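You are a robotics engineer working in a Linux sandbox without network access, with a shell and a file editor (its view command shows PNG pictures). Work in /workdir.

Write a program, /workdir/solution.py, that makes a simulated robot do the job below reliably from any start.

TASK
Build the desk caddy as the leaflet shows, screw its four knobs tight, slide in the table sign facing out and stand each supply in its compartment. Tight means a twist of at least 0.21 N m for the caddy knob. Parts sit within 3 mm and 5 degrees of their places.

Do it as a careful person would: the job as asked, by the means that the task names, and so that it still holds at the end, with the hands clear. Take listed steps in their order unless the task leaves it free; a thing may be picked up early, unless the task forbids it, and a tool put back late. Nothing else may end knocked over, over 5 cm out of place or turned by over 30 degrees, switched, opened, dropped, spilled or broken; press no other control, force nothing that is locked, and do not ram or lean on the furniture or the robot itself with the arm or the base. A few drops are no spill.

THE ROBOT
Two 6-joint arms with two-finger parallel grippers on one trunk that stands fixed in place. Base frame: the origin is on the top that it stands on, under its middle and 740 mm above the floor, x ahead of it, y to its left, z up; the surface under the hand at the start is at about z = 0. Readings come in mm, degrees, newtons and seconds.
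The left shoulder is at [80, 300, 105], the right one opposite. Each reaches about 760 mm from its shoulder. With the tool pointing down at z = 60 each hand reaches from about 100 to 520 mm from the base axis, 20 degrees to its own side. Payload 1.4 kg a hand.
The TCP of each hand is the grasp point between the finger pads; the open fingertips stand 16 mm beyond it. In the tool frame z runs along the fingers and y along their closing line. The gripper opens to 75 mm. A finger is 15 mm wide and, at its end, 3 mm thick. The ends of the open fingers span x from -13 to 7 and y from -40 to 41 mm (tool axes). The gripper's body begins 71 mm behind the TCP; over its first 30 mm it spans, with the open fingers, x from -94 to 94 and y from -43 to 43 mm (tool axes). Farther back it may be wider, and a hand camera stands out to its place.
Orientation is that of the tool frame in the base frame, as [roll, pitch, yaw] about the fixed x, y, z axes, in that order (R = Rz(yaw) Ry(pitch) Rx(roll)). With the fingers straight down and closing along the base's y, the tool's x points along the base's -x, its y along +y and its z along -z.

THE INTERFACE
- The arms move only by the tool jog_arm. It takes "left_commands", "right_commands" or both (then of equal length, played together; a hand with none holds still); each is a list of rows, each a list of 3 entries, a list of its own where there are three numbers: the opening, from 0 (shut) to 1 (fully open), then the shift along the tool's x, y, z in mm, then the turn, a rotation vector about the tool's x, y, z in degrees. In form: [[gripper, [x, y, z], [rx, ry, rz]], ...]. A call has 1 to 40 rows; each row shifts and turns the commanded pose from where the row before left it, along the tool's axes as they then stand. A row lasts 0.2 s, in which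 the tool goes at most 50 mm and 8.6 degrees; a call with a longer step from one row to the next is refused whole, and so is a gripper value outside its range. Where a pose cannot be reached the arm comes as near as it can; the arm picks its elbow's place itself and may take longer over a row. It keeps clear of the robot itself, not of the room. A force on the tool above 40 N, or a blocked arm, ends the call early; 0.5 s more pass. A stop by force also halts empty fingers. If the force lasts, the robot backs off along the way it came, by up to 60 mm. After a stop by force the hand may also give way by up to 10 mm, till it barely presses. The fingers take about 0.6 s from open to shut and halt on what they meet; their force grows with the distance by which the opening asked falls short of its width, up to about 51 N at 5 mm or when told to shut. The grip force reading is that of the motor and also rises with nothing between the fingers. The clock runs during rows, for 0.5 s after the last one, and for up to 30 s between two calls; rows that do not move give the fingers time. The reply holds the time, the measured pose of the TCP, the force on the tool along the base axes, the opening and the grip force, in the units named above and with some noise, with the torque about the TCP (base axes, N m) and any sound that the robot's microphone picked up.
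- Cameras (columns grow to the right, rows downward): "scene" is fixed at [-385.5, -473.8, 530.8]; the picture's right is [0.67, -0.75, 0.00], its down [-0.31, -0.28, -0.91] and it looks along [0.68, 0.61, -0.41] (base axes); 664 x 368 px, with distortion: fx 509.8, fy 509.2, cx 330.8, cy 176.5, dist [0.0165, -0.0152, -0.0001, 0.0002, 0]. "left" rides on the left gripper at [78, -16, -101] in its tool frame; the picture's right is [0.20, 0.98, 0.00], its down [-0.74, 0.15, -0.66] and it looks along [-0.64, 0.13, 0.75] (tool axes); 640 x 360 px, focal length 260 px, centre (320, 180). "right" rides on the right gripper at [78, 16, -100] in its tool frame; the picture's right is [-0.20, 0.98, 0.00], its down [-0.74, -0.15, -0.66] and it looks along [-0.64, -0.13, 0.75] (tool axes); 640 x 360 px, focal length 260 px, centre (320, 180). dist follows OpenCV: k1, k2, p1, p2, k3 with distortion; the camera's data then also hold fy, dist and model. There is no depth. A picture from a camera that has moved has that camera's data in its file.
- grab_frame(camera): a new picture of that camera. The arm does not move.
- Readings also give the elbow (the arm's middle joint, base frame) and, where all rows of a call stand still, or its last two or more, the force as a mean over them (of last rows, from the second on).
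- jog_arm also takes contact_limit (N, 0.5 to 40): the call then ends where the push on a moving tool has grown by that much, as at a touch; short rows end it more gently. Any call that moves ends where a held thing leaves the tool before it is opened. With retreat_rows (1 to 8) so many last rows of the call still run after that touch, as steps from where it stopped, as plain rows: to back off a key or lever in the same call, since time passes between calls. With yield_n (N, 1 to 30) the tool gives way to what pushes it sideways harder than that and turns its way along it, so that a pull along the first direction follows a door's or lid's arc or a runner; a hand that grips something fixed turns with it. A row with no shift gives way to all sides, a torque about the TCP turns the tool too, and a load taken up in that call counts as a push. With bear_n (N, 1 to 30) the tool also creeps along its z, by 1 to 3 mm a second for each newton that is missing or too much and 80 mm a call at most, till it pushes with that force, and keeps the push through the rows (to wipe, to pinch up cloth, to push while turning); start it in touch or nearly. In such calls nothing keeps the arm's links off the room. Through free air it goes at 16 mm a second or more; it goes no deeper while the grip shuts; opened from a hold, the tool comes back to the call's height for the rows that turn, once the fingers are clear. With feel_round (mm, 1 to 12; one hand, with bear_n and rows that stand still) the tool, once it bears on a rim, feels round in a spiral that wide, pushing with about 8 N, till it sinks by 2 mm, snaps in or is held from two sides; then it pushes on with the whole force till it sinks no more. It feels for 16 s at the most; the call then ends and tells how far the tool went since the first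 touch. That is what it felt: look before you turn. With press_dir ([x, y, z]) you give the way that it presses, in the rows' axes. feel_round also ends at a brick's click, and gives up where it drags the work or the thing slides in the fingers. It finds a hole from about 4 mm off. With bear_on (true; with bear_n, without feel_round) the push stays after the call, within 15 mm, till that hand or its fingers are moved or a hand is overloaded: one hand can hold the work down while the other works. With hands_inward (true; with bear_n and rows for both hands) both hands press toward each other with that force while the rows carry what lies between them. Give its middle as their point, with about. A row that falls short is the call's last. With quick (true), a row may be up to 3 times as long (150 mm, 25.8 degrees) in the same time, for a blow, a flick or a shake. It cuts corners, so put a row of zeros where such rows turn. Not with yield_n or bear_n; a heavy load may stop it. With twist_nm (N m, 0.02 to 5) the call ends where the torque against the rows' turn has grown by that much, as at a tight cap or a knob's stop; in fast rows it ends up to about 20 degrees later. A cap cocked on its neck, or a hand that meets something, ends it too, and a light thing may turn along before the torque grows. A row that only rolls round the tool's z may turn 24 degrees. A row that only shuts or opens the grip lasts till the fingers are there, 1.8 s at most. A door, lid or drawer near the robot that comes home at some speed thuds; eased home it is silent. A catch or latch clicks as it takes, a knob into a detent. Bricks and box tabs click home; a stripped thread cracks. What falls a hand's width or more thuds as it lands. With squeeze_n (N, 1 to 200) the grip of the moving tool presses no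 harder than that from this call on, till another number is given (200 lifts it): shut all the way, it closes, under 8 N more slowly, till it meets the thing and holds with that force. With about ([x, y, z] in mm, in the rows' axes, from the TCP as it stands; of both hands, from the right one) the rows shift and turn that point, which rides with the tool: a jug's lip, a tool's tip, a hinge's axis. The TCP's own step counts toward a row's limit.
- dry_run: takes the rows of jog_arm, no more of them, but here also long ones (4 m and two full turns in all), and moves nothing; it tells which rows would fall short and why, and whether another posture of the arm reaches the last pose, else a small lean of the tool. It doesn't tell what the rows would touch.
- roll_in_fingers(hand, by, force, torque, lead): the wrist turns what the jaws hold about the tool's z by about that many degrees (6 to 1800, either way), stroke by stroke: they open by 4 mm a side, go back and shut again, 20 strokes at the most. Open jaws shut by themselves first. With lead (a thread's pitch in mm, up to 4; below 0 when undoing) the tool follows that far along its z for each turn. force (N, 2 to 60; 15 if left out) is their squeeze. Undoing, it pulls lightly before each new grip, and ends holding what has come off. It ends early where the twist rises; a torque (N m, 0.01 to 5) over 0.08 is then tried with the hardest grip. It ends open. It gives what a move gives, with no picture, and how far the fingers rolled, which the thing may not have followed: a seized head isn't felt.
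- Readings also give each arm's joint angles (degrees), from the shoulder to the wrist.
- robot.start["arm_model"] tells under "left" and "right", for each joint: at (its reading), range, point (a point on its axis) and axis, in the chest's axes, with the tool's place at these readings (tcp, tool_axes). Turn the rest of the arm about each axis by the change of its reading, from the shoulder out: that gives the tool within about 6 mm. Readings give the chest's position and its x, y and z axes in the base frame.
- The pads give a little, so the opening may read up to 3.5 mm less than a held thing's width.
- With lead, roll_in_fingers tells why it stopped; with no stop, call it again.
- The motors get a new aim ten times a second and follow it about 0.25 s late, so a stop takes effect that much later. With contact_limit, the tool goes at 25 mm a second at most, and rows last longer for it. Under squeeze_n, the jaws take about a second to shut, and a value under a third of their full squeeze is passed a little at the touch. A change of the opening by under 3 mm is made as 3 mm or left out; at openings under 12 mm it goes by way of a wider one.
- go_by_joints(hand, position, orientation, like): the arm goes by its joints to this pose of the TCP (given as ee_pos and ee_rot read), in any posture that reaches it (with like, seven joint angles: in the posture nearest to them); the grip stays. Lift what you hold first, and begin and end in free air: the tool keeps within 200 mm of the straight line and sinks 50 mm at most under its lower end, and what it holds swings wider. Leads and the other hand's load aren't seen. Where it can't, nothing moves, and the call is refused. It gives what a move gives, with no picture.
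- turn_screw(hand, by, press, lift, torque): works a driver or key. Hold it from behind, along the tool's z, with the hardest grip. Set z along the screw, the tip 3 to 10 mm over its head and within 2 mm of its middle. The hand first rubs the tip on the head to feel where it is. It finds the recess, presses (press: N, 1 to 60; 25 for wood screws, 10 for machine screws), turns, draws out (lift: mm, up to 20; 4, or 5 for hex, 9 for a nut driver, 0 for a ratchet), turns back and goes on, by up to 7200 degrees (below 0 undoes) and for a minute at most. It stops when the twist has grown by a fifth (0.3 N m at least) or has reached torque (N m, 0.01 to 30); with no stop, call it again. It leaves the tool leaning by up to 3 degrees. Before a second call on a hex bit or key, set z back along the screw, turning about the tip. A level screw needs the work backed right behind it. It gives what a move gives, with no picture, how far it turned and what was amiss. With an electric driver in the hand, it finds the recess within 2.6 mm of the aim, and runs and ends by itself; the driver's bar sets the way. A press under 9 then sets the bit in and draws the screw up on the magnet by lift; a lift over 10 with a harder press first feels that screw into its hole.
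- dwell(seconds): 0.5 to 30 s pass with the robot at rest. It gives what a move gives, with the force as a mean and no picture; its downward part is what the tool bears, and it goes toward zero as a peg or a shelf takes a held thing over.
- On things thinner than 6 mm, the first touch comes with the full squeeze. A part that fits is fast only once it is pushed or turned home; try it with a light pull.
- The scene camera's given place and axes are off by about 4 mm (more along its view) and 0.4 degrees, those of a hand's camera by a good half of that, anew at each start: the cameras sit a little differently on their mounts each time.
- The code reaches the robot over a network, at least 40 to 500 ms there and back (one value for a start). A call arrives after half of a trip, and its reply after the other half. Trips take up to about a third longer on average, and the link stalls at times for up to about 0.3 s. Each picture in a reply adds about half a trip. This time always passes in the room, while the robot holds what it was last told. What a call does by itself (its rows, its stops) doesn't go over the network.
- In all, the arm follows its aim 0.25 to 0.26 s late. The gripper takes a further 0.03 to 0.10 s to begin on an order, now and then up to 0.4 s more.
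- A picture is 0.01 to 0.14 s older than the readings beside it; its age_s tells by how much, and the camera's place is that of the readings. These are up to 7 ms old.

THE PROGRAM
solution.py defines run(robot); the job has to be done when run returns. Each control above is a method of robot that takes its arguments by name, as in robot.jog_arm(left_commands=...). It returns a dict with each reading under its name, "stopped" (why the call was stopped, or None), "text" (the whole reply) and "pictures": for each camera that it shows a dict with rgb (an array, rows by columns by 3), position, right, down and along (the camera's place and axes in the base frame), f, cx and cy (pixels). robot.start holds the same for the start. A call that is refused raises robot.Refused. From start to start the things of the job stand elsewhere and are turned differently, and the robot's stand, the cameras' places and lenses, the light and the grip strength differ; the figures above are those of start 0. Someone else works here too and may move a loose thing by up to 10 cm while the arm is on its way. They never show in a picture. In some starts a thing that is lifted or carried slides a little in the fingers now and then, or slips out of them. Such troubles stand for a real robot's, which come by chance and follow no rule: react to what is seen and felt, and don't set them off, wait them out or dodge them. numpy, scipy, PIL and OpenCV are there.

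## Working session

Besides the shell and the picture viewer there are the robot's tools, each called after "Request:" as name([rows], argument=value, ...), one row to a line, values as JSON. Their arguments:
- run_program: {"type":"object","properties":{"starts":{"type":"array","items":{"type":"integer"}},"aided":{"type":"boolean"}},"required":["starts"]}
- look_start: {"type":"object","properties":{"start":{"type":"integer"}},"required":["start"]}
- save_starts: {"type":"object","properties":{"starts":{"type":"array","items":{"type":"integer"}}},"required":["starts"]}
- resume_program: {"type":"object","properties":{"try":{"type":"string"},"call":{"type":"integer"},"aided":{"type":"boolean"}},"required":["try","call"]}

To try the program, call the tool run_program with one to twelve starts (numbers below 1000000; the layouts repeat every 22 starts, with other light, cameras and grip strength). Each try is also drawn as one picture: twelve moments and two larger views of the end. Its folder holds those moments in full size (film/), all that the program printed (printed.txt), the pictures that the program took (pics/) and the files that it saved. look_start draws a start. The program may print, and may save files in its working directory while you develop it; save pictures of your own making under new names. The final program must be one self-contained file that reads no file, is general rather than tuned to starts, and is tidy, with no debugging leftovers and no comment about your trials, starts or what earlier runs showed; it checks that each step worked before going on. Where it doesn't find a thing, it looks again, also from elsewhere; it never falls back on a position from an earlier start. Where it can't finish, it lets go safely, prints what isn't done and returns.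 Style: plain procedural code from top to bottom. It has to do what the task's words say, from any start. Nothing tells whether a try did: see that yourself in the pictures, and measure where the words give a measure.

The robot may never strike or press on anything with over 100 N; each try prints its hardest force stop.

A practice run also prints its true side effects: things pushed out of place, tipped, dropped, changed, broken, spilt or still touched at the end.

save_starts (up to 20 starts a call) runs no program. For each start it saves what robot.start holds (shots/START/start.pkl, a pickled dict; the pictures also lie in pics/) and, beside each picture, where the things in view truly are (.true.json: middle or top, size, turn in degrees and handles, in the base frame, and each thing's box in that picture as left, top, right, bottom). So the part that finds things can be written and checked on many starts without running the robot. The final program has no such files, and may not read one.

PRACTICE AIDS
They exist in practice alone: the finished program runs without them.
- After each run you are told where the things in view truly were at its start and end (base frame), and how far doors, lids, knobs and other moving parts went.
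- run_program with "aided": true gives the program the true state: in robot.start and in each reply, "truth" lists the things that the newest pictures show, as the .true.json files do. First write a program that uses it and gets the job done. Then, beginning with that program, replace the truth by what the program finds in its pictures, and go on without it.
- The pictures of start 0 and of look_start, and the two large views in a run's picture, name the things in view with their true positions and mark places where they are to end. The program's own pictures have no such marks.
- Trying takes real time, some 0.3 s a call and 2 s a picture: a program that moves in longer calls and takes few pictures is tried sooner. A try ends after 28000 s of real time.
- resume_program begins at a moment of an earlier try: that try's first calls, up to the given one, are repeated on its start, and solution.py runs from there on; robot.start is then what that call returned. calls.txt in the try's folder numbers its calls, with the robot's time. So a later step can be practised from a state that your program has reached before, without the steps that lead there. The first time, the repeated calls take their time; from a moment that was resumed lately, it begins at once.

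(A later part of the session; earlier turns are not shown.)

```bash
cd /workdir && cat src/e_looking.py src/f_survey.py
```

```text
# ---------------------------------------------------------------- looking with the hand cameras

VIEW_SLOPES = np.array([1.23, 0.69], np.float32)
ON_TABLE = [30, 30, 2, 0.6, 0.6, 20]
IN_FINGERS = [1.5, 1, 0.7, 0.5, 1.0, 0.5]
SLIDES = np.array([pose([x, 0, z], spin(Y, turn)) for x in range(-8, 9, 2) for z in range(-8, 17, 2) for turn in range(-18, 19, 3)])


def look(job, hand):
    picture, width = job["robot"].grab_frame(camera=hand)["pictures"][hand], job["reading"][hand + "_gripper_width"]
    view = dict(rgb=picture["rgb"], like=colour_maps(picture["rgb"], job["tint"][hand]), focal=picture["f"],
                centre=np.array([picture["cx"], picture["cy"]]) - 0.5, hand=hand, joints=motor_joints(job, hand),
                fingers=finger_model(width), free=open_view(job, hand, width))
    place_camera(job, view)
    if job["held"][hand]:
        job["held"][hand]["pose"] = view["tool"] @ job["held"][hand]["grip"]
    return view


def place_camera(job, view):
    view["tool"] = true_pose(job, view["hand"], view["joints"])
    view["camera"] = view["tool"] @ job["mount"][view["hand"]]


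def scene(job, view, thing):
    """The thing, followed by all that may hide it in this view or lie behind it."""
    around = standing_things(job) + [t for t in [job["held"][view["hand"]]] if t]
    near = [t for t in around if t is not thing and np.linalg.norm((t["pose"] - thing["pose"])[:2, 3]) < 170]
    return [thing, dict(model=view["fingers"], pose=view["tool"])] + near


def measure_tint(job, views):
    """Learns how the table looks to a camera: it fills most of the ground near the robot."""
    places = table_places(20).reshape(-1, 3)
    places = places[(places[:, X] < NEAREST_LEAFLET) & (np.abs(places[:, Y]) < NEAREST_WALL)]
    found = np.hstack([log_colours(v["rgb"])[:, *nearest_pixels(v, places[sight_of(v["camera"], v["free"], places) > 0.1])]
                       for v in views])
    tint = job["tint"][views[0]["hand"]] = np.median(found[:, found[2] > np.median(found[2]) - 0.4], 1)
    for view in views:
        view["like"] = colour_maps(view["rgb"], tint)


def measure_mount(job, views):
    """Finds where the camera really sits on its hand from the outline of the open fingers."""
    hand, found = views[0]["hand"], []
    for view in views:
        place_camera(job, view)
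        fingers = dict(model=view["fingers"], pose=view["tool"])
        share = fit(view, [fingers], [2.5, 2.5, 2.5, 0.25, 0.25, 0.25], stages=[(match_by_colour, 16)] + ROUGH_TO_FINE)
        found.append((share, inv(fingers["pose"]) @ view["camera"]))
    job["mount"][hand] = max(found, key=lambda f: f[0])[1]


def open_view(job, hand, width):
    """A coarse picture of where the hand does not block its camera's view."""
    grid = np.stack(np.meshgrid(np.linspace(-1, 1, 80) * VIEW_SLOPES[0], np.linspace(-1, 1, 45) * VIEW_SLOPES[1], [1.0]), -1)
    mount, held = job["mount"][hand], job["held"][hand]
    bodies = [dict(model=finger_model(width), pose=np.eye(4))] + ([dict(held, pose=held["grip"])] if held else [])
    free = cast(bodies, mount[:3, 3], grid.reshape(-1, 3) @ mount[:3, :3].T)[1] < 0
    return cv2.erode(free.reshape(45, 80).astype(np.uint8), np.ones((3, 3)), borderValue=0)


def sight_of(cameras, free, points):
    """How well a camera at each of these poses sees each point: 0 if hidden, 1 if near and from above."""
    local = apply(inv(cameras), points).astype(np.float32)
    slopes = local[..., :2] / np.maximum(local[..., 2:], 1) / VIEW_SLOPES
    columns, rows = np.moveaxis(((np.clip(slopes, -1, 1) + 1) * [39.5, 22]).round().astype(int), -1, 0)
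    distance = np.linalg.norm(local, axis=-1)
    return free[rows, columns] * np.minimum(1, (300 / distance) ** 2) * ramp(cameras[..., 2, 3:] / distance, 0.15, 0.6)


def viewpoints(job, hand, points, count=1500):
    """Free postures that see some of these points, and how well each sees each of them."""
    q = job["random"].uniform([-140, -65, 15, 10, 50, -110], [140, 75, 150, 82, 130, 110], (30000, 6))
    tools = true_pose(job, hand, q)
    useful = (tools[:, 2, 2] < -0.55) & (tools[:, 2, 3] > job["floor"] + 25) & (tools[:, 2, 3] < 340)
    q, cameras = q[useful], tools[useful] @ job["mount"][hand]
    width = job["reading"][hand + "_gripper_width"]
    free = open_view(job, hand, width)
    promise = sight_of(cameras, free, points[::1 + len(points) // 40]).mean(1)
    chosen = np.argsort(-promise * job["random"].uniform(0.2, 1, len(q)))[:count]
    gaps, heights = clearance(job, hand, q[chosen], width, job["held"][hand])
    chosen = chosen[(promise[chosen] > 0) & (gaps > 30) & (heights > job["floor"] + 10)]
    return q[chosen], sight_of(cameras[chosen], free, points)


def effort(job, hand, postures):
    return np.abs(postures - job["aim"][hand]).sum(-1)


def look_over(job, hand, points, count, earlier=()):
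    """Takes pictures that together show these points best, beyond what the earlier ones show."""
    postures, sight = viewpoints(job, hand, points, 4000)
    known = sum((sight_of(v["camera"], v["free"], points) for v in earlier), np.zeros(len(points)))
    wanted, views = np.ones(len(postures)), []
    for _ in range(4 * count * (len(postures) > 0)):
        gain = wanted * (np.log(known + sight + 0.1) - np.log(known + 0.1)).sum(1)
        best = np.argmax(gain / (600 + effort(job, hand, postures)))
        wanted *= ramp(np.abs(postures - postures[best]).sum(1), 0, 90)
        if travel_if_free(job, hand, postures[best]):
            views.append(look(job, hand))
            known = known + sight[best]
        if len(views) == count:
            break
    return views


# ---------------------------------------------------------------- calibration

def solve_errors(job, sightings):
    """Joint errors and shifts of both arms, and the base's place, that explain all sightings of the base."""
    base = job["caddy"]
    usual = np.tile([3, 3, 3, 3, 3, 3, 4, 4, 4.0], 2)

    def misfit(x):
        errors = dict(job, error=dict(left=x[:9], right=x[9:18]))
        found = np.array([true_pose(errors, hand, q) @ seen for hand, q, seen, _ in sightings])
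        noise = np.array([s[3] for s in sightings])[:, None] * [0.7, 0.7, 0.7, 0.25, 0.25, 0.2]
        return np.r_[(offset(upright(x[18], x[19], 0, x[20]), found) / noise).ravel(), x[:18] / usual]

    start = np.r_[job["error"]["left"], job["error"]["right"], base["pose"][:2, 3], yaw_of(base["pose"])]
    x = least_squares(misfit, start, loss="soft_l1", f_scale=2).x
    job["error"] = dict(left=x[:9], right=x[9:18])
    base["pose"] = upright(x[18], x[19], 0, x[20])


def most_telling(job, hand, postures, done):
    """The posture whose picture adds most to what is known about the arm's errors."""
    def slopes(q):
        def base_seen(error):
            return inv(true_pose(dict(error={hand: error}), hand, q)) @ job["caddy"]["pose"]
        return np.stack([offset(base_seen(np.zeros(9)), base_seen(e)) for e in np.eye(9)], -1) / np.c_[[1, 1, 1, 0.3, 0.3, 0.3]]

    known = np.eye(9) / 9 + sum((s.T @ s for s in map(slopes, done)), np.zeros((9, 9)))
    new = slopes(postures)
    gain = np.linalg.slogdet(known + np.swapaxes(new, 1, 2) @ new)[1]
    return postures[np.argmax(gain - 0.004 * effort(job, hand, postures))]


def sight_base(job, view, sightings, span):
    """Fits the base freely to this view and, if it is there, learns from it."""
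    seen = dict(job["caddy"])
    bodies = [seen, dict(model=view["fingers"], pose=view["tool"])]
    for reach, step, turns, blur in ((span, 6, range(-12, 13, 4), 5), (9, 3, (-3, 0, 3), 3)):
        poses = shifted(seen["pose"], reach, step, turns)
        seen["pose"] = poses[outline_scores(view, bodies, poses, blur).argmax()]
    share = fit(view, bodies, [30, 30, 20, 5, 5, 10], stages=[(match_by_colour, 14)] * 2 + ROUGH_TO_FINE)
    note("sight base", view["hand"], share, colour_share(view, bodies), offset(job["caddy"]["pose"], seen["pose"]))
    if share < 0.5 or colour_share(view, bodies) < 0.5:
        return False
    away = np.linalg.norm((view["camera"] - seen["pose"])[:3, 3])
    sightings.append((view["hand"], view["joints"], inv(view["tool"]) @ seen["pose"], max(1, (away / 280) ** 2)))
    solve_errors(job, sightings)
    return True


def calibrate(job, hand, sightings, views):
    """Looks at the base from several postures to learn how the real hand differs from its readings."""
    done, outline = [], np.array([(x, y, 10) for x in (-75, 0, 75) for y in (-75, 0, 75)])
    for attempt in range(14):
        if attempt in (0, 2):
            postures, sight = viewpoints(job, hand, apply(job["caddy"]["pose"], outline), 3000)
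            whole = sight.min(1)
            postures = postures[whole > max(0.12, 0.5 * whole.max(initial=0))][:250]
        if len(done) == 8 or len(postures) == 0:
            break
        q = most_telling(job, hand, postures, done)
        postures = postures[(postures != q).any(1)]
        if travel_if_free(job, hand, q):
            views.append(look(job, hand))
            if sight_base(job, views[-1], sightings, 72 if len(done) < 3 else 24):
                done.append(views[-1]["joints"])
    return len(done) >= 4


# ---------------------------------------------------------------- finding one thing again

def groove_signs(view, bodies):
    """For each quarter turn of a post, evidence that its grooves are on those sides, from its top and its faces."""
    eye, solid = view["camera"][:3, 3], dict(model=SOLID_POST, pose=bodies[0]["pose"])
    signs = np.zeros(4)
    for k, side in enumerate(solid["pose"] @ pose(R=spin(Z, 90.0 * np.arange(4)))):
        spots = [(8.5, 66)] * 2
        if apply(inv(side), eye)[X] - 12 > 0.6 * abs(apply(inv(side), eye)[Y]):
            spots += [(12, z) for z in (25, 35, 45, 55)]
        points = apply(side, np.array([(x, y, z) for x, z in spots for y in (0, -7.5, 7.5)]))
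        pixels = project(view, points)
        seen = (inside(view, pixels) & (cast([solid] + bodies[1:], eye, points - eye)[0] > 0.99)).reshape(-1, 3).all(1)
        colours = np.log(sample(view["rgb"], pixels[None])[0] + 6).reshape(-1, 3, 3)
        contrast = np.linalg.norm(colours[:, :1] - colours[:, 1:], axis=2).min(1)
        signs[k] = (np.minimum(contrast, 0.5) - 0.17)[seen].sum()
    return signs + np.roll(signs, -1)


def face_signs(view, ways, around):
    """Evidence for each of two ways round of a plate, from the patches where they would look different."""
    outline = np.vstack([project(view, apply(way["pose"], way["model"]["points"])) for way in ways])
    (u0, v0), (u1, v1) = np.clip([outline.min(0), outline.max(0)], 0, np.array(view["rgb"].shape[1::-1]) - 1).astype(int)
    rows, columns = np.mgrid[v0:v1 + 1, u0:u1 + 1]
    directions, expected = rays(view, np.stack([columns, rows], -1).reshape(-1, 2)), []
    for way in ways:
        _, who, colour = cast([way] + around, view["camera"][:3, 3], directions)
        expected.append(np.where(who == 0, colour, OTHER).reshape(rows.shape))
    differ = ndimage.binary_opening(expected[0] != expected[1], np.ones((2, 2)))
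    return np.array([(view["like"][mine, rows, columns] - 0.5)[differ & (mine != OTHER)].sum(dtype=float) / 30 for mine in expected])


def has_heading(thing):
    return len(thing["model"]["low"]) > 0 or thing["rest"][Z, Z] < 0.9


def fit_on_table(view, thing, around, span, turn=0):
    """A copy of the thing, turned about its own upright, at the pose within span that fits the view best."""
    flip = upright(0, 0, 0, turn)
    seen = dict(thing, pose=thing["pose"] @ flip, rest=thing["rest"] @ flip)
    turns = range(-45, 45, 9) if thing["model"] is POST else range(-20, 21, 4)
    stages = [(span, 8, range(-42, 43, 6), 6)] * (span > 40) + [(min(span, 28), 4, turns, 4)] * (span > 10) + [(4, 1.5, (-3, 0, 3), 2)]
    for reach, step, angles, blur in stages:
        poses = shifted(seen["pose"], reach, step, angles if has_heading(thing) else [0])
        seen["pose"] = poses[outline_scores(view, [seen] + around, poses, blur).argmax()]
    leeway = own_axes(seen["rest"], ON_TABLE) * [1, 1, 1, 1, 1, 1 if len(thing["model"]["low"]) else 1e-3]
    seen["share"] = fit(view, [seen] + around, leeway, levelled(seen["pose"], seen["rest"]), ROUGH_TO_FINE[1:])
    return seen


def locate(job, view, thing, span=6):
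    """Fits a standing thing to this view within span of where it was; tells how well it matches, 0 if it is not there."""
    around = scene(job, view, thing)[1:] + [rack_of(thing)] * thing["rack"]
    seen, count = fit_on_table(view, thing, around, span), len(thing["signs"])
    if count > 1:
        if count == 2:
            signs = face_signs(view, [seen, fit_on_table(view, thing, around, span, 180)], around)
        else:
            signs = groove_signs(view, [seen] + around)
        signs = np.maximum(signs - signs.max(), -3) * min(1.0, 200 / np.linalg.norm((view["camera"] - seen["pose"])[:3, 3])) ** 2
        note("signs", signs, thing["signs"])
        signs += thing["signs"] * (np.abs(offset(thing["pose"], seen["pose"])) < 25).all()
        if signs.argmax():
            seen = fit_on_table(view, seen, around, 12, 360 / count * signs.argmax())
        seen["signs"] = np.roll(signs, -signs.argmax())
    colours = colour_share(view, [seen] + around)
    note("locate", thing["name"], seen["share"], colours, offset(thing["pose"], seen["pose"]))
    if seen["share"] < 0.4 or colours < 0.3:
        return 0
    thing.update(seen)
    return seen["share"] * colours


def own_axes(T, leeway):
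    """A leeway along and about the outer axes, put into those of the pose T."""
    return (np.reshape(leeway, (2, 3)) @ np.abs(T[:3, :3])).ravel()


def locate_in_hand(job, view, thing):
    """Fits the held thing to this view, also as if it had slid; tells whether it is in the fingers.

    Between flat pads it can only shift in their plane and turn about their closing line.
    The grip is the median of the last fits that agree.
    """
    tool, around, fits = view["tool"], scene(job, view, thing)[1:], []
    slides = tool @ SLIDES @ thing["flat grip"]
    slid = slides[outline_scores(view, [thing] + around, slides, 2).argmax()]
    for start, expected, rough in ((thing["pose"], tool @ thing["flat grip"], ROUGH_TO_FINE[2:3]), (slid, slid, ROUGH_TO_FINE[1:3])):
        bodies = [dict(thing, pose=start)] + around
        fit(view, bodies, own_axes(thing["grip"], IN_FINGERS) * own_axes(thing["grip"], [1, 0.3, 1, 0.2, 1, 0.2]), expected, rough)
        share = fit(view, bodies, own_axes(thing["grip"], IN_FINGERS), expected, ROUGH_TO_FINE[3:])
        colours = colour_share(view, bodies)
        fits.append((share * colours * (share > 0.4 and colours > 0.3), inv(tool) @ bodies[0]["pose"]))
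    match, grip = fits[int(fits[1][0] > 1.2 * fits[0][0])]
    note("in hand", thing["name"], fits[0][0], fits[1][0], offset(thing["grip"], grip), offset(thing["flat grip"], grip))
    if not match:
        return False
    if np.abs(offset(thing["grip"], grip)).max() > 2:
        thing["flat grip"], thing["fits"] = flat_grip(inv(thing["flat grip"]), inv(grip)), []
    thing["fits"] = thing["fits"][-4:] + [offset(thing["flat grip"], grip)]
    thing["grip"] = nudge(thing["flat grip"], np.median(thing["fits"], 0))
    thing["pose"] = tool @ thing["grip"]
    return True


def flat_grip(grasp, found):
    """A thing's pose in the tool frame, by the grasp nearest to the found one that has the pads flat as in the given one."""
    return inv(nudge(grasp, offset(grasp, found) * [1, 0, 1, 0, 1, 0]))
# ---------------------------------------------------------------- finding everything on the table

def table_places(step):
    """A grid over the part of the table that the arms may reach."""
    return np.stack(np.meshgrid(np.arange(-100, 721, step), np.arange(-1000, 1061, step), [0.0], indexing="ij"), -1)[:, :, 0]


def seen_at(view, image, points):
    """The image's values where these points appear."""
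    return sample(image, project(view, points.reshape(-1, 3)).reshape(-1, points.shape[-2], 2)).reshape(points.shape[:-1])


def widened(view, colour, pixels):
    return cv2.dilate(view["like"][colour].astype(np.float32), np.ones((pixels, pixels)))


def base_guesses(views):
    """Poses at which a view shows a wooden square with the four stripes round it, the best first."""
    guesses, places = [], table_places(10).reshape(-1, 3)
    inner = np.array([(x, y, FLOOR) for x in (-40, 0, 40) for y in (-40, 0, 40)])
    stripe = np.array([(x, y, FLOOR) for x in (-22, 0, 22) for y in (-54, -63, -72)])
    for view in views:
        sight = sight_of(view["camera"], view["free"], places)
        near = np.flatnonzero((sight > 0.15) & (places[:, X] < 480))
        near = near[seen_at(view, view["like"][WOOD], places[near, None] + inner).mean(1) > 0.5] if len(near) else near
        if len(near):
            poses = (pose(places[near])[:, None] @ pose(R=spin(Z, np.arange(0, 360.0, 10))))[:800].reshape(-1, 4, 4)
            stripes = [seen_at(view, widened(view, colour, 5), apply(poses @ upright(0, 0, 0, 90 * k), stripe))
                       for k, colour in enumerate((RED, YELLOW, GREEN, BLUE))]
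            scores = np.reshape(stripes, (4, -1, 3, 3)).max(3).mean((0, 2))
            scores *= seen_at(view, view["like"][WOOD], apply(poses, inner)).mean(1)
            guesses.append((scores.max() * sight[near[scores.argmax() // 36]] ** 0.2, poses[scores.argmax()], view))
    return sorted(guesses, key=lambda guess: -guess[0])


def nearest_hands(job, place):
    return sorted(job["hands"], key=lambda hand: np.linalg.norm(arm_root(hand) - place))


def places_near(hand, radius):
    places = table_places(45).reshape(-1, 3)
    return places[(np.linalg.norm(places - arm_root(hand), axis=1) < radius) & (places[:, X] < 560)]


def get_bearings(job):
    """Looks over the table with both hands, finds the base and calibrates on it; returns the views."""
    views, sightings = [], []
    open_views = {hand: [look(job, hand)] for hand in SIDE}
    for hand in SIDE:
        park(job, hand)
        open_views[hand].append(look(job, hand))
        set_opening(job, hand, 0)
    for _ in range(3):
        for hand in SIDE:
            views += look_over(job, hand, places_near(hand, 680), 8, [v for v in views if v["hand"] == hand])
            measure_tint(job, [v for v in views + open_views[hand] if v["hand"] == hand])
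            measure_mount(job, open_views[hand])
        for view in views:
            place_camera(job, view)
        for score, job["caddy"]["pose"], view in base_guesses(views)[:6]:
            note("base guess", score, job["caddy"]["pose"][:2, 3], yaw_of(job["caddy"]["pose"]))
            if sight_base(job, view, sightings, 18):
                break
        if sightings:
            break
    else:
        raise RuntimeError("the base is nowhere to be seen")
    job["caddy"]["state"] = "loose"
    for hand in nearest_hands(job, job["caddy"]["pose"][:3, 3]):
        if not calibrate(job, hand, sightings, views):
            job["hands"].remove(hand)
    for view in views:
        place_camera(job, view)
    return [view for view in views if view["hand"] in job["hands"]]
```

```bash
cd /workdir && cat src/g_finding.py src/h_planning.py
```

```text
def table_share(views, points):
    """For each point, how much of the sight of it goes through to the bare table."""
    sight, table = np.zeros((2, len(points)))
    for view in views:
        weight = clear_sight(view, points)
        weight = weight ** 2 * (weight > 0.04)
        sight, table = sight + weight, table + weight * view["like"][TABLE][nearest_pixels(view, points)]
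    return table / (sight + 1e-9)


def map_room(job, views):
    """Notes where the leaflets and the walls begin, and where the table is covered by something unknown."""
    for view in views:
        note_cover(job, view)
    places = table_places(10)
    x, y = places[:, 0, X], places[0, :, Y]
    bare = table_share(views, places.reshape(-1, 3)).reshape(len(x), len(y)) > 0.15
    covered = ~ndimage.binary_opening(bare, np.ones((3, 3))) & (x > NEAREST_LEAFLET)[:, None]
    far = np.where(ndimage.binary_opening(covered, np.ones((7, 9))), x[:, None], x[-1]).min(0) - 5
    job["far edge"], job["back wall"] = (y, ndimage.minimum_filter1d(far, 5)), np.percentile(far, 85)
    lanes = y[bare[x < NEAREST_LEAFLET].mean(0) > 0.25]
    job["side edges"] = (lanes.min(initial=-NEAREST_WALL), lanes.max(initial=NEAREST_WALL))
    job["clutter"] = KDTree(places[~bare][is_vacant(job, places[~bare], 25), :2])


def note_cover(job, view):
    """Notes for each pixel how far off the nearest known thing is that covers it."""
    view["cover"] = np.full(view["rgb"].shape[:2], 1e4, np.float32)
    middles = [(apply(inv(view["camera"]) @ t["pose"], t["model"]["points"].mean(0)), t) for t in standing_things(job)]
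    for middle, thing in sorted(middles, key=lambda m: -m[0][Z]):
        if middle[Z] > 80:
            outline = project(view, apply(thing["pose"], thing["model"]["points"])).astype(np.int32)
            cv2.fillConvexPoly(view["cover"], cv2.convexHull(outline), float(middle[Z]))


def clear_sight(view, points):
    """How well the view shows each point, where no known thing is in the way."""
    depth = apply(inv(view["camera"]), points)[..., Z]
    return sight_of(view["camera"], view["free"], points) * (depth < view["cover"][nearest_pixels(view, points)])


def agreement(views, poses, marks, colours):
    """For each pose, how well the views agree that these marks have one of these colours."""
    points = apply(poses, np.array(marks, float))
    sight, match = np.full(points.shape[:2], 0.1), np.zeros(points.shape[:2])
    for view in views:
        near = np.flatnonzero(sight_of(view["camera"], view["free"], points[:, 0]) > 0.06)
        weight = clear_sight(view, points[near].reshape(-1, 3)).reshape(-1, len(marks))
        image = np.max([widened(view, colour, 4) for colour in colours], 0)
        sight[near] += weight
        match[near] += weight * image[nearest_pixels(view, points[near])].T
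    return (match / sight).mean(1)


def is_vacant(job, places, margin=8):
    """Which of these places on the table are not taken by anything known."""
    spots = places[:, None] * [1, 1, 0] + [0, 0, 8]
    return np.min([gap_to_room(job, spots, 0)] + [gap_to_thing(t, spots, margin) for t in standing_things(job)], 0) > 0


def solitude(job, places):
    """Less than 1 for places within something large and unknown."""
    return 1 - 0.5 * ramp(job["clutter"].query_ball_point(places[:, :2], 60, return_length=True), 20, 50)


def likely_poses(job, views, thing):
    """Where the thing may be, the best first: its colours are there and not round about."""
    marks, colours, (reach, _, top) = thing["marks"], thing["colours"], thing["model"]["bounds"][1]
    places = table_places(6).reshape(-1, 3)
    places = places[is_vacant(job, places)]
    first = agreement(views, pose(places) @ thing["rest"], marks[(marks[:, :2] == 0).all(1)], colours)
    first -= agreement(views, pose(places + [0, 0, top + 15]), [(0, 0, 0)], colours) / 2
    places = places[np.argsort(-first * solitude(job, places))[:max(1, min(700, (first > 0.2).sum()))]]
    poses = (pose(places)[:, None] @ turned(thing["rest"], range(0, 360, 10) if has_heading(thing) else [0])).reshape(-1, 4, 4)
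    about = [*(spin(Z, np.arange(0, 360.0, 90)) @ [reach + 14, 0, 0.7 * top]), (0, 0, top + 14)]
    scores = (agreement(views, poses, marks, colours) - agreement(views, poses, about, colours)) * solitude(job, poses[:, :3, 3])
    if thing["rack"]:
        scores *= ramp(agreement(views, poses, RACK_MARKS, [BROWN]), -0.1, 0.5)
    found = []
    while len(found) < 5 + thing["count"] and scores.max() > 0.15:
        found.append(poses[scores.argmax()])
        note("likely", thing["name"], scores.max(), found[-1][:2, 3], yaw_of(found[-1]))
        scores[np.linalg.norm((poses - found[-1])[:, :2, 3], axis=1) < 35] = 0
    return found


def confirm(job, views, thing):
    """Fits the thing to the views that show its supposed place best; tells how well they bear it out."""
    corners, marks = apply(thing["pose"], np.array(thing["model"]["bounds"])), apply(thing["pose"], thing["marks"])
    sights = np.array([sight_of(v["camera"], v["free"], corners).min() * (clear_sight(v, marks) > 0).mean() for v in views])
    places, matches = [], []
    for n in np.argsort(-sights)[:min(6, (sights > 0.06).sum())]:
        matches.append(locate(job, views[n], thing, 12))
        if matches[-1]:
            places.append(thing["pose"][:3, 3].copy())
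            thing["pose"] = levelled(pose(np.median(places, 0), thing["pose"][:3, :3]), thing["rest"])
    note("confirm", thing["name"], thing["pose"][:2, 3], np.array(matches))
    return sum(sorted(matches)[-3:]) / np.clip(len(matches), 1.3, 3)


def find(job, views, kind):
    """Looks in the views for the lost things of this kind."""
    for rest in kind["rests"]:
        lost, candidates = [t for t in lost_things(job) if t["name"] == kind["name"]], []
        for view in views if lost else []:
            note_cover(job, view)
        for guess in likely_poses(job, views, dict(lost[0], rest=rest)) if lost else []:
            seen = dict(lost[0], rest=rest, pose=guess, signs=0 * lost[0]["signs"], state="loose")
            candidates.append((confirm(job, views, seen), seen))
        for match, seen in sorted(candidates, key=lambda c: -c[0]):
            if lost and match > 0.45 and is_vacant(job, seen["pose"][None, :3, 3])[0]:
                lost.pop(0).update(seen)
                job["racks"] += [rack_of(seen)] * seen["rack"]
                note("found", seen["name"], match, seen["pose"][:3, 3], yaw_of(seen["pose"]), seen["signs"])


def lost_things(job):
    return [t for t in job["things"] if t["state"] == "lost"]


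def find_caddy(job, views):
    """Looks in the views for the caddy near where it was."""
    seen = [dict(job["caddy"]) for _ in views]
    matches = [locate(job, view, caddy, 112) for view, caddy in zip(views, seen)]
    if max(matches, default=0) > 0.4:
        job["caddy"].update(seen[np.argmax(matches)], state="loose")


def look_round(job, places, count, earlier=()):
    """Takes up to count pictures of these places with each hand that is near them."""
    views = []
    for hand in job["hands"]:
        near = places[np.linalg.norm(places - arm_root(hand), axis=1) < 660]
        if len(near) > len(places) / 5:
            views += look_over(job, hand, near[::1 + len(near) // 400], count, [*earlier, *views])
    return views


def survey(job):
    """Maps the table and finds the things on it, with closer looks at all that is not bare table."""
    views = get_bearings(job)
    map_room(job, views)
    for _ in range(3):
        views += look_round(job, np.pad(job["clutter"].data, ((0, 0), (0, 1))), 4, views)
        for kind in KINDS:
            find(job, views, kind)
        map_room(job, views)
        if not lost_things(job):
            break
    job["floor"] = OVER_CLUTTER


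def search(job, thing):
    """Looks for a lost thing, first round where it was last seen and then farther off."""
    job["floor"], views, places = OVER_EVERYTHING, [], table_places(25).reshape(-1, 3)
    for hand in [hand for hand in job["hands"] if not job["held"][hand]]:
        job["opening"][hand] = 0
    for radius, count in ((150, 3), (300, 4), (2000, 8)):
        near = places[np.linalg.norm(places - thing.get("pose", job["caddy"]["pose"])[:3, 3], axis=1) < radius]
        views += look_round(job, near[gap_to_room(job, near[:, None], 0) > 0], count, views)
        if thing is job["caddy"]:
            find_caddy(job, views)
        else:
            find(job, views, thing)
        if thing["state"] != "lost":
            job["floor"] = OVER_CLUTTER
            return
    raise RuntimeError(f"the {thing['name']} is nowhere to be seen")


# ---------------------------------------------------------------- choosing hand, grasp and seat

EASY, WAY_IN, WAY_OUT, LIFT = 2.7, 20, 12, 25
CADDY_OUTLINE = np.array([(x, y, 8) for x in range(-70, 71, 20) for y in range(-70, 71, 20) if 70 in (abs(x), abs(y))], float)


def supposing(job, thing, T):
    """The job as it would be with the thing at this pose, and that thing."""
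    moved = dict(thing, pose=T)
    things = [moved if t is thing else t for t in job["things"]]
    return dict(job, things=things, caddy=things[0]), moved


def tilt_of(tools):
    return np.degrees(np.arccos(np.clip(-tools[..., Z, Z], -1, 1)))


def strain(job, hand, tools, width, ignore=None):
    """For each row of tool poses, how near it comes to the joints' limits and to things; infinite if too near."""
    q = joints_to_reach(job, hand, tools)
    room, gap = joint_room(q).min(1), np.zeros(len(q))
    within = room > 3
    if within.any():
        gaps, heights = clearance(job, hand, q[within].reshape(-1, 6), width, ignore=ignore)
        gap[within] = np.minimum(gaps, 4 * heights).reshape(within.sum(), -1).min(1)
    chance = job["random"].uniform(0, min(job["troubles"], 4) / 2, len(q))
    return np.where(gap > 0, 1.5 * ramp(room, 16, 3) + ramp(gap, 7, 0) + tilt_of(tools[:, 0]) / 50 + chance, np.inf)


def strain_to_take(job, hand, thing, grasps):
    at = thing["pose"] @ grasps
    before = at @ pose([0, 0, -thing["standoff"]])
    eyes = (before @ job["mount"][hand])[:, None, :3, 3]
    sight_lines = eyes + np.linspace(0.3, 1, 20)[:, None] * (apply(thing["pose"], thing["marks"][0]) - eyes)
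    hidden = ramp(gap_to_things(dict(job, racks=[]), sight_lines, np.zeros(20), thing), 12, 0)
    return strain(job, hand, np.stack([at, before, raised(at, LIFT)], 1), thing["thickness"] + WAY_IN) + hidden


def strain_to_seat(job, hand, thing, seats, grasps):
    """The strain for each seat with each grasp; the camera should see much of the caddy from over the seat."""
    tools, which = np.unique((seats[:, None] @ grasps).reshape(-1, 4, 4).round(5), axis=0, return_inverse=True)
    at, caddy = job["caddy"]["pose"] @ raised(tools, thing["release"]), job["caddy"]["pose"]
    over = raised(at, thing["entry"] + 20 - thing["release"])
    cost = strain(job, hand, np.stack([at, over] + [turned(at, a) for a in thing["swing"]], 1), thing["thickness"] + WAY_OUT)
    seen = sight_of(over @ job["mount"][hand], open_view(job, hand, thing["thickness"]), apply(caddy, CADDY_OUTLINE)) > 0
    cost += 2 * ramp(seen.mean(1), 0.5, 0.15) + np.where((tilt_of(at) > thing["steepest"]) | (seen.mean(1) < 0.15), np.inf, 0)
    return cost[which].reshape(len(seats), -1)


def free_seats(job, thing):
    taken = [t["seat"][:3, 3] for t in job["things"] if t["state"] == "built" and t["name"] == thing["name"]]
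    return np.array([s for s in thing["seats"] if all(np.linalg.norm(s[:3, 3] - place) > 20 for place in taken)])


def ways_to_take(job, things):
    """For each hand that can take one of the things, or holds it: the hand, the thing, the grasps and their strain."""
    ways = [(hand, held, inv(held["grip"])[None], np.zeros(1)) for hand, held in job["held"].items() if held]
    for hand in job["hands"] if not ways else []:
        for thing in things:
            cost = strain_to_take(job, hand, thing, thing["grasps"])
            if np.isfinite(cost).any():
                ways.append((hand, thing, thing["grasps"][np.isfinite(cost)], cost[np.isfinite(cost)]))
    return sorted(ways, key=lambda way: way[3].min())


def best_way(job, ways):
    """The least strain with which a thing can be built in, and the hand, thing, grasp and seat for it."""
    best = (np.inf,)
    for hand, thing, grasps, taking in ways:
        if taking.min() < best[0]:
            seats = free_seats(job, thing)
            cost = taking + strain_to_seat(job, hand, thing, seats, grasps)
            seat, grasp = np.unravel_index(cost.argmin(), cost.shape)
            if cost.min() < best[0]:
                best = (cost.min(), hand, thing, grasps[grasp], seats[seat])
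    return best


def gap_on_table(job, points, ignore):
    """For each row of points near the table, the least gap to things, fixtures and whatever else lies about."""
    radii = np.zeros(points.shape[1])
    clutter = job["clutter"].query(points[..., :2])[0].min(1)
    return np.minimum.reduce([gap_to_things(job, points, radii, ignore), gap_to_fixtures(job, points, radii), clutter,
                              gap_to_balls(points, radii, COLUMN_BALLS[:, :3], COLUMN_BALLS[:, 3] + 25)])


def slide_path(start, goal):
    """Poses by which the caddy slides and turns from start to goal, both included."""
    shift, turn = (goal - start)[:3, 3], wrap(yaw_of(goal) - yaw_of(start))
    shares = np.linspace(0, 1, int(max(np.linalg.norm(shift) / 8, abs(turn) / 4)) + 2)
    return pose(shares[:, None] * shift) @ turned(start, shares * turn)


def best_handle(job, goal):
    """The least strain with which the caddy can be slid to the goal, and the hand, part and grasp for it."""
    caddy, best = job["caddy"], (np.inf,)
    path = slide_path(caddy["pose"], goal)
    gaps = gap_on_table(job, apply(path, CADDY_OUTLINE), caddy)
    if gaps.min() < min(10, gaps[0] - 1):
        return best
    for hand in [hand for hand in job["hands"] if not job["held"][hand]]:
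        for part in [t for t in job["things"] if t["state"] == "built" and len(t["handles"])]:
            grasps = part["seat"] @ part["handles"]
            along = path[::3] @ grasps[:, None]
            along = np.concatenate([along, (goal @ grasps)[:, None], raised(goal @ grasps, 50)[:, None]], 1)
            at = caddy["pose"] @ grasps
            cost = strain(job, hand, np.stack([at, at @ pose([0, 0, -part["standoff"]])], 1), part["thickness"] + WAY_IN)
            cost += strain(job, hand, along, part["thickness"] + WAY_IN, caddy)
            if cost.min() < best[0]:
                best = (cost.min(), hand, part, grasps[cost.argmin()])
    return best


def best_slide(job, ways, limit):
    """The best new pose for the caddy if, with the trouble of getting there, it makes the strain less than the limit."""
    caddy, best = job["caddy"], None
    goals = shifted(caddy["pose"], 70, 35, range(-150, 151, 15))
    steps = offset(caddy["pose"], goals)
    trouble = 1 + np.linalg.norm(steps[:, :2], axis=1) / 50 + np.abs(steps[:, 5]) / 120
    for n in np.argsort(trouble):
        if trouble[n] + ways[0][3].min() > limit:
            break
        handle = best_handle(job, goals[n])
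        if np.isfinite(handle[0]):
            cost = trouble[n] + handle[0] / 3 + best_way(supposing(job, caddy, goals[n])[0], ways[:2])[0]
            if cost < limit:
                limit, best = cost - 0.3, handle[1:] + (goals[n],)
    return limit, best


def free_spots(job, thing, count):
    """Upright poses for the thing on bare parts of the table, drawn by chance."""
    places = job["random"].uniform([40, -750, 0], [400, 750, 0], (40 * count, 3))
    places = places[gap_on_table(job, places[:, None] + [0, 0, 15], thing) > 55][:count]
    return pose(places, spin(Z, job["random"].uniform(0, 360, len(places))))


def best_relay(job, ways, limit):
    """The best spot to stand a thing on and take it anew, if that makes the strain less than the limit."""
    best = None
    for hand, thing, grasps, taking in [way for way in ways if not way[1]["rack"]][:2]:
        spots = free_spots(job, thing, 300)
        for spot in spots[np.argsort(np.linalg.norm((spots - job["caddy"]["pose"])[:, :2, 3], axis=1))[:150]]:
            there, moved = supposing(dict(job, held=dict.fromkeys(SIDE)), thing, spot)
            bringing = 2 + taking + strain_to_take(there, hand, moved, grasps)
            if bringing.min() + 0.5 < limit:
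                cost = bringing.min() + best_way(there, ways_to_take(there, [moved]))[0]
                if cost < limit:
                    limit, best = cost - 0.3, (hand, thing, grasps[bringing.argmin()], spot)
    return limit, best


def choose(job, things):
    """What to do next toward building in one of these things: a function and its arguments."""
    ways = ways_to_take(job, things)
    if not ways:
        raise RuntimeError("no hand can take the " + things[0]["name"])
    limit, *way = best_way(job, ways)
    note("direct", things[0]["name"], limit)
    choice = (build, way) if way else None
    for action, planner in ((slide_caddy, best_slide), (relay, best_relay)) if limit > EASY else ():
        limit, plan = planner(job, ways, min(limit, 12))
        choice = (action, plan) if plan else choice
    if not choice:
        raise RuntimeError(f"no hand can bring the {things[0]['name']} to its seat")
    note("choice", choice[0].__name__, choice[1][0], choice[1][1]["name"], limit, tilt_of(choice[1][2]), choice[1][3][:2, 3], yaw_of(choice[1][3]))
    return choice
```

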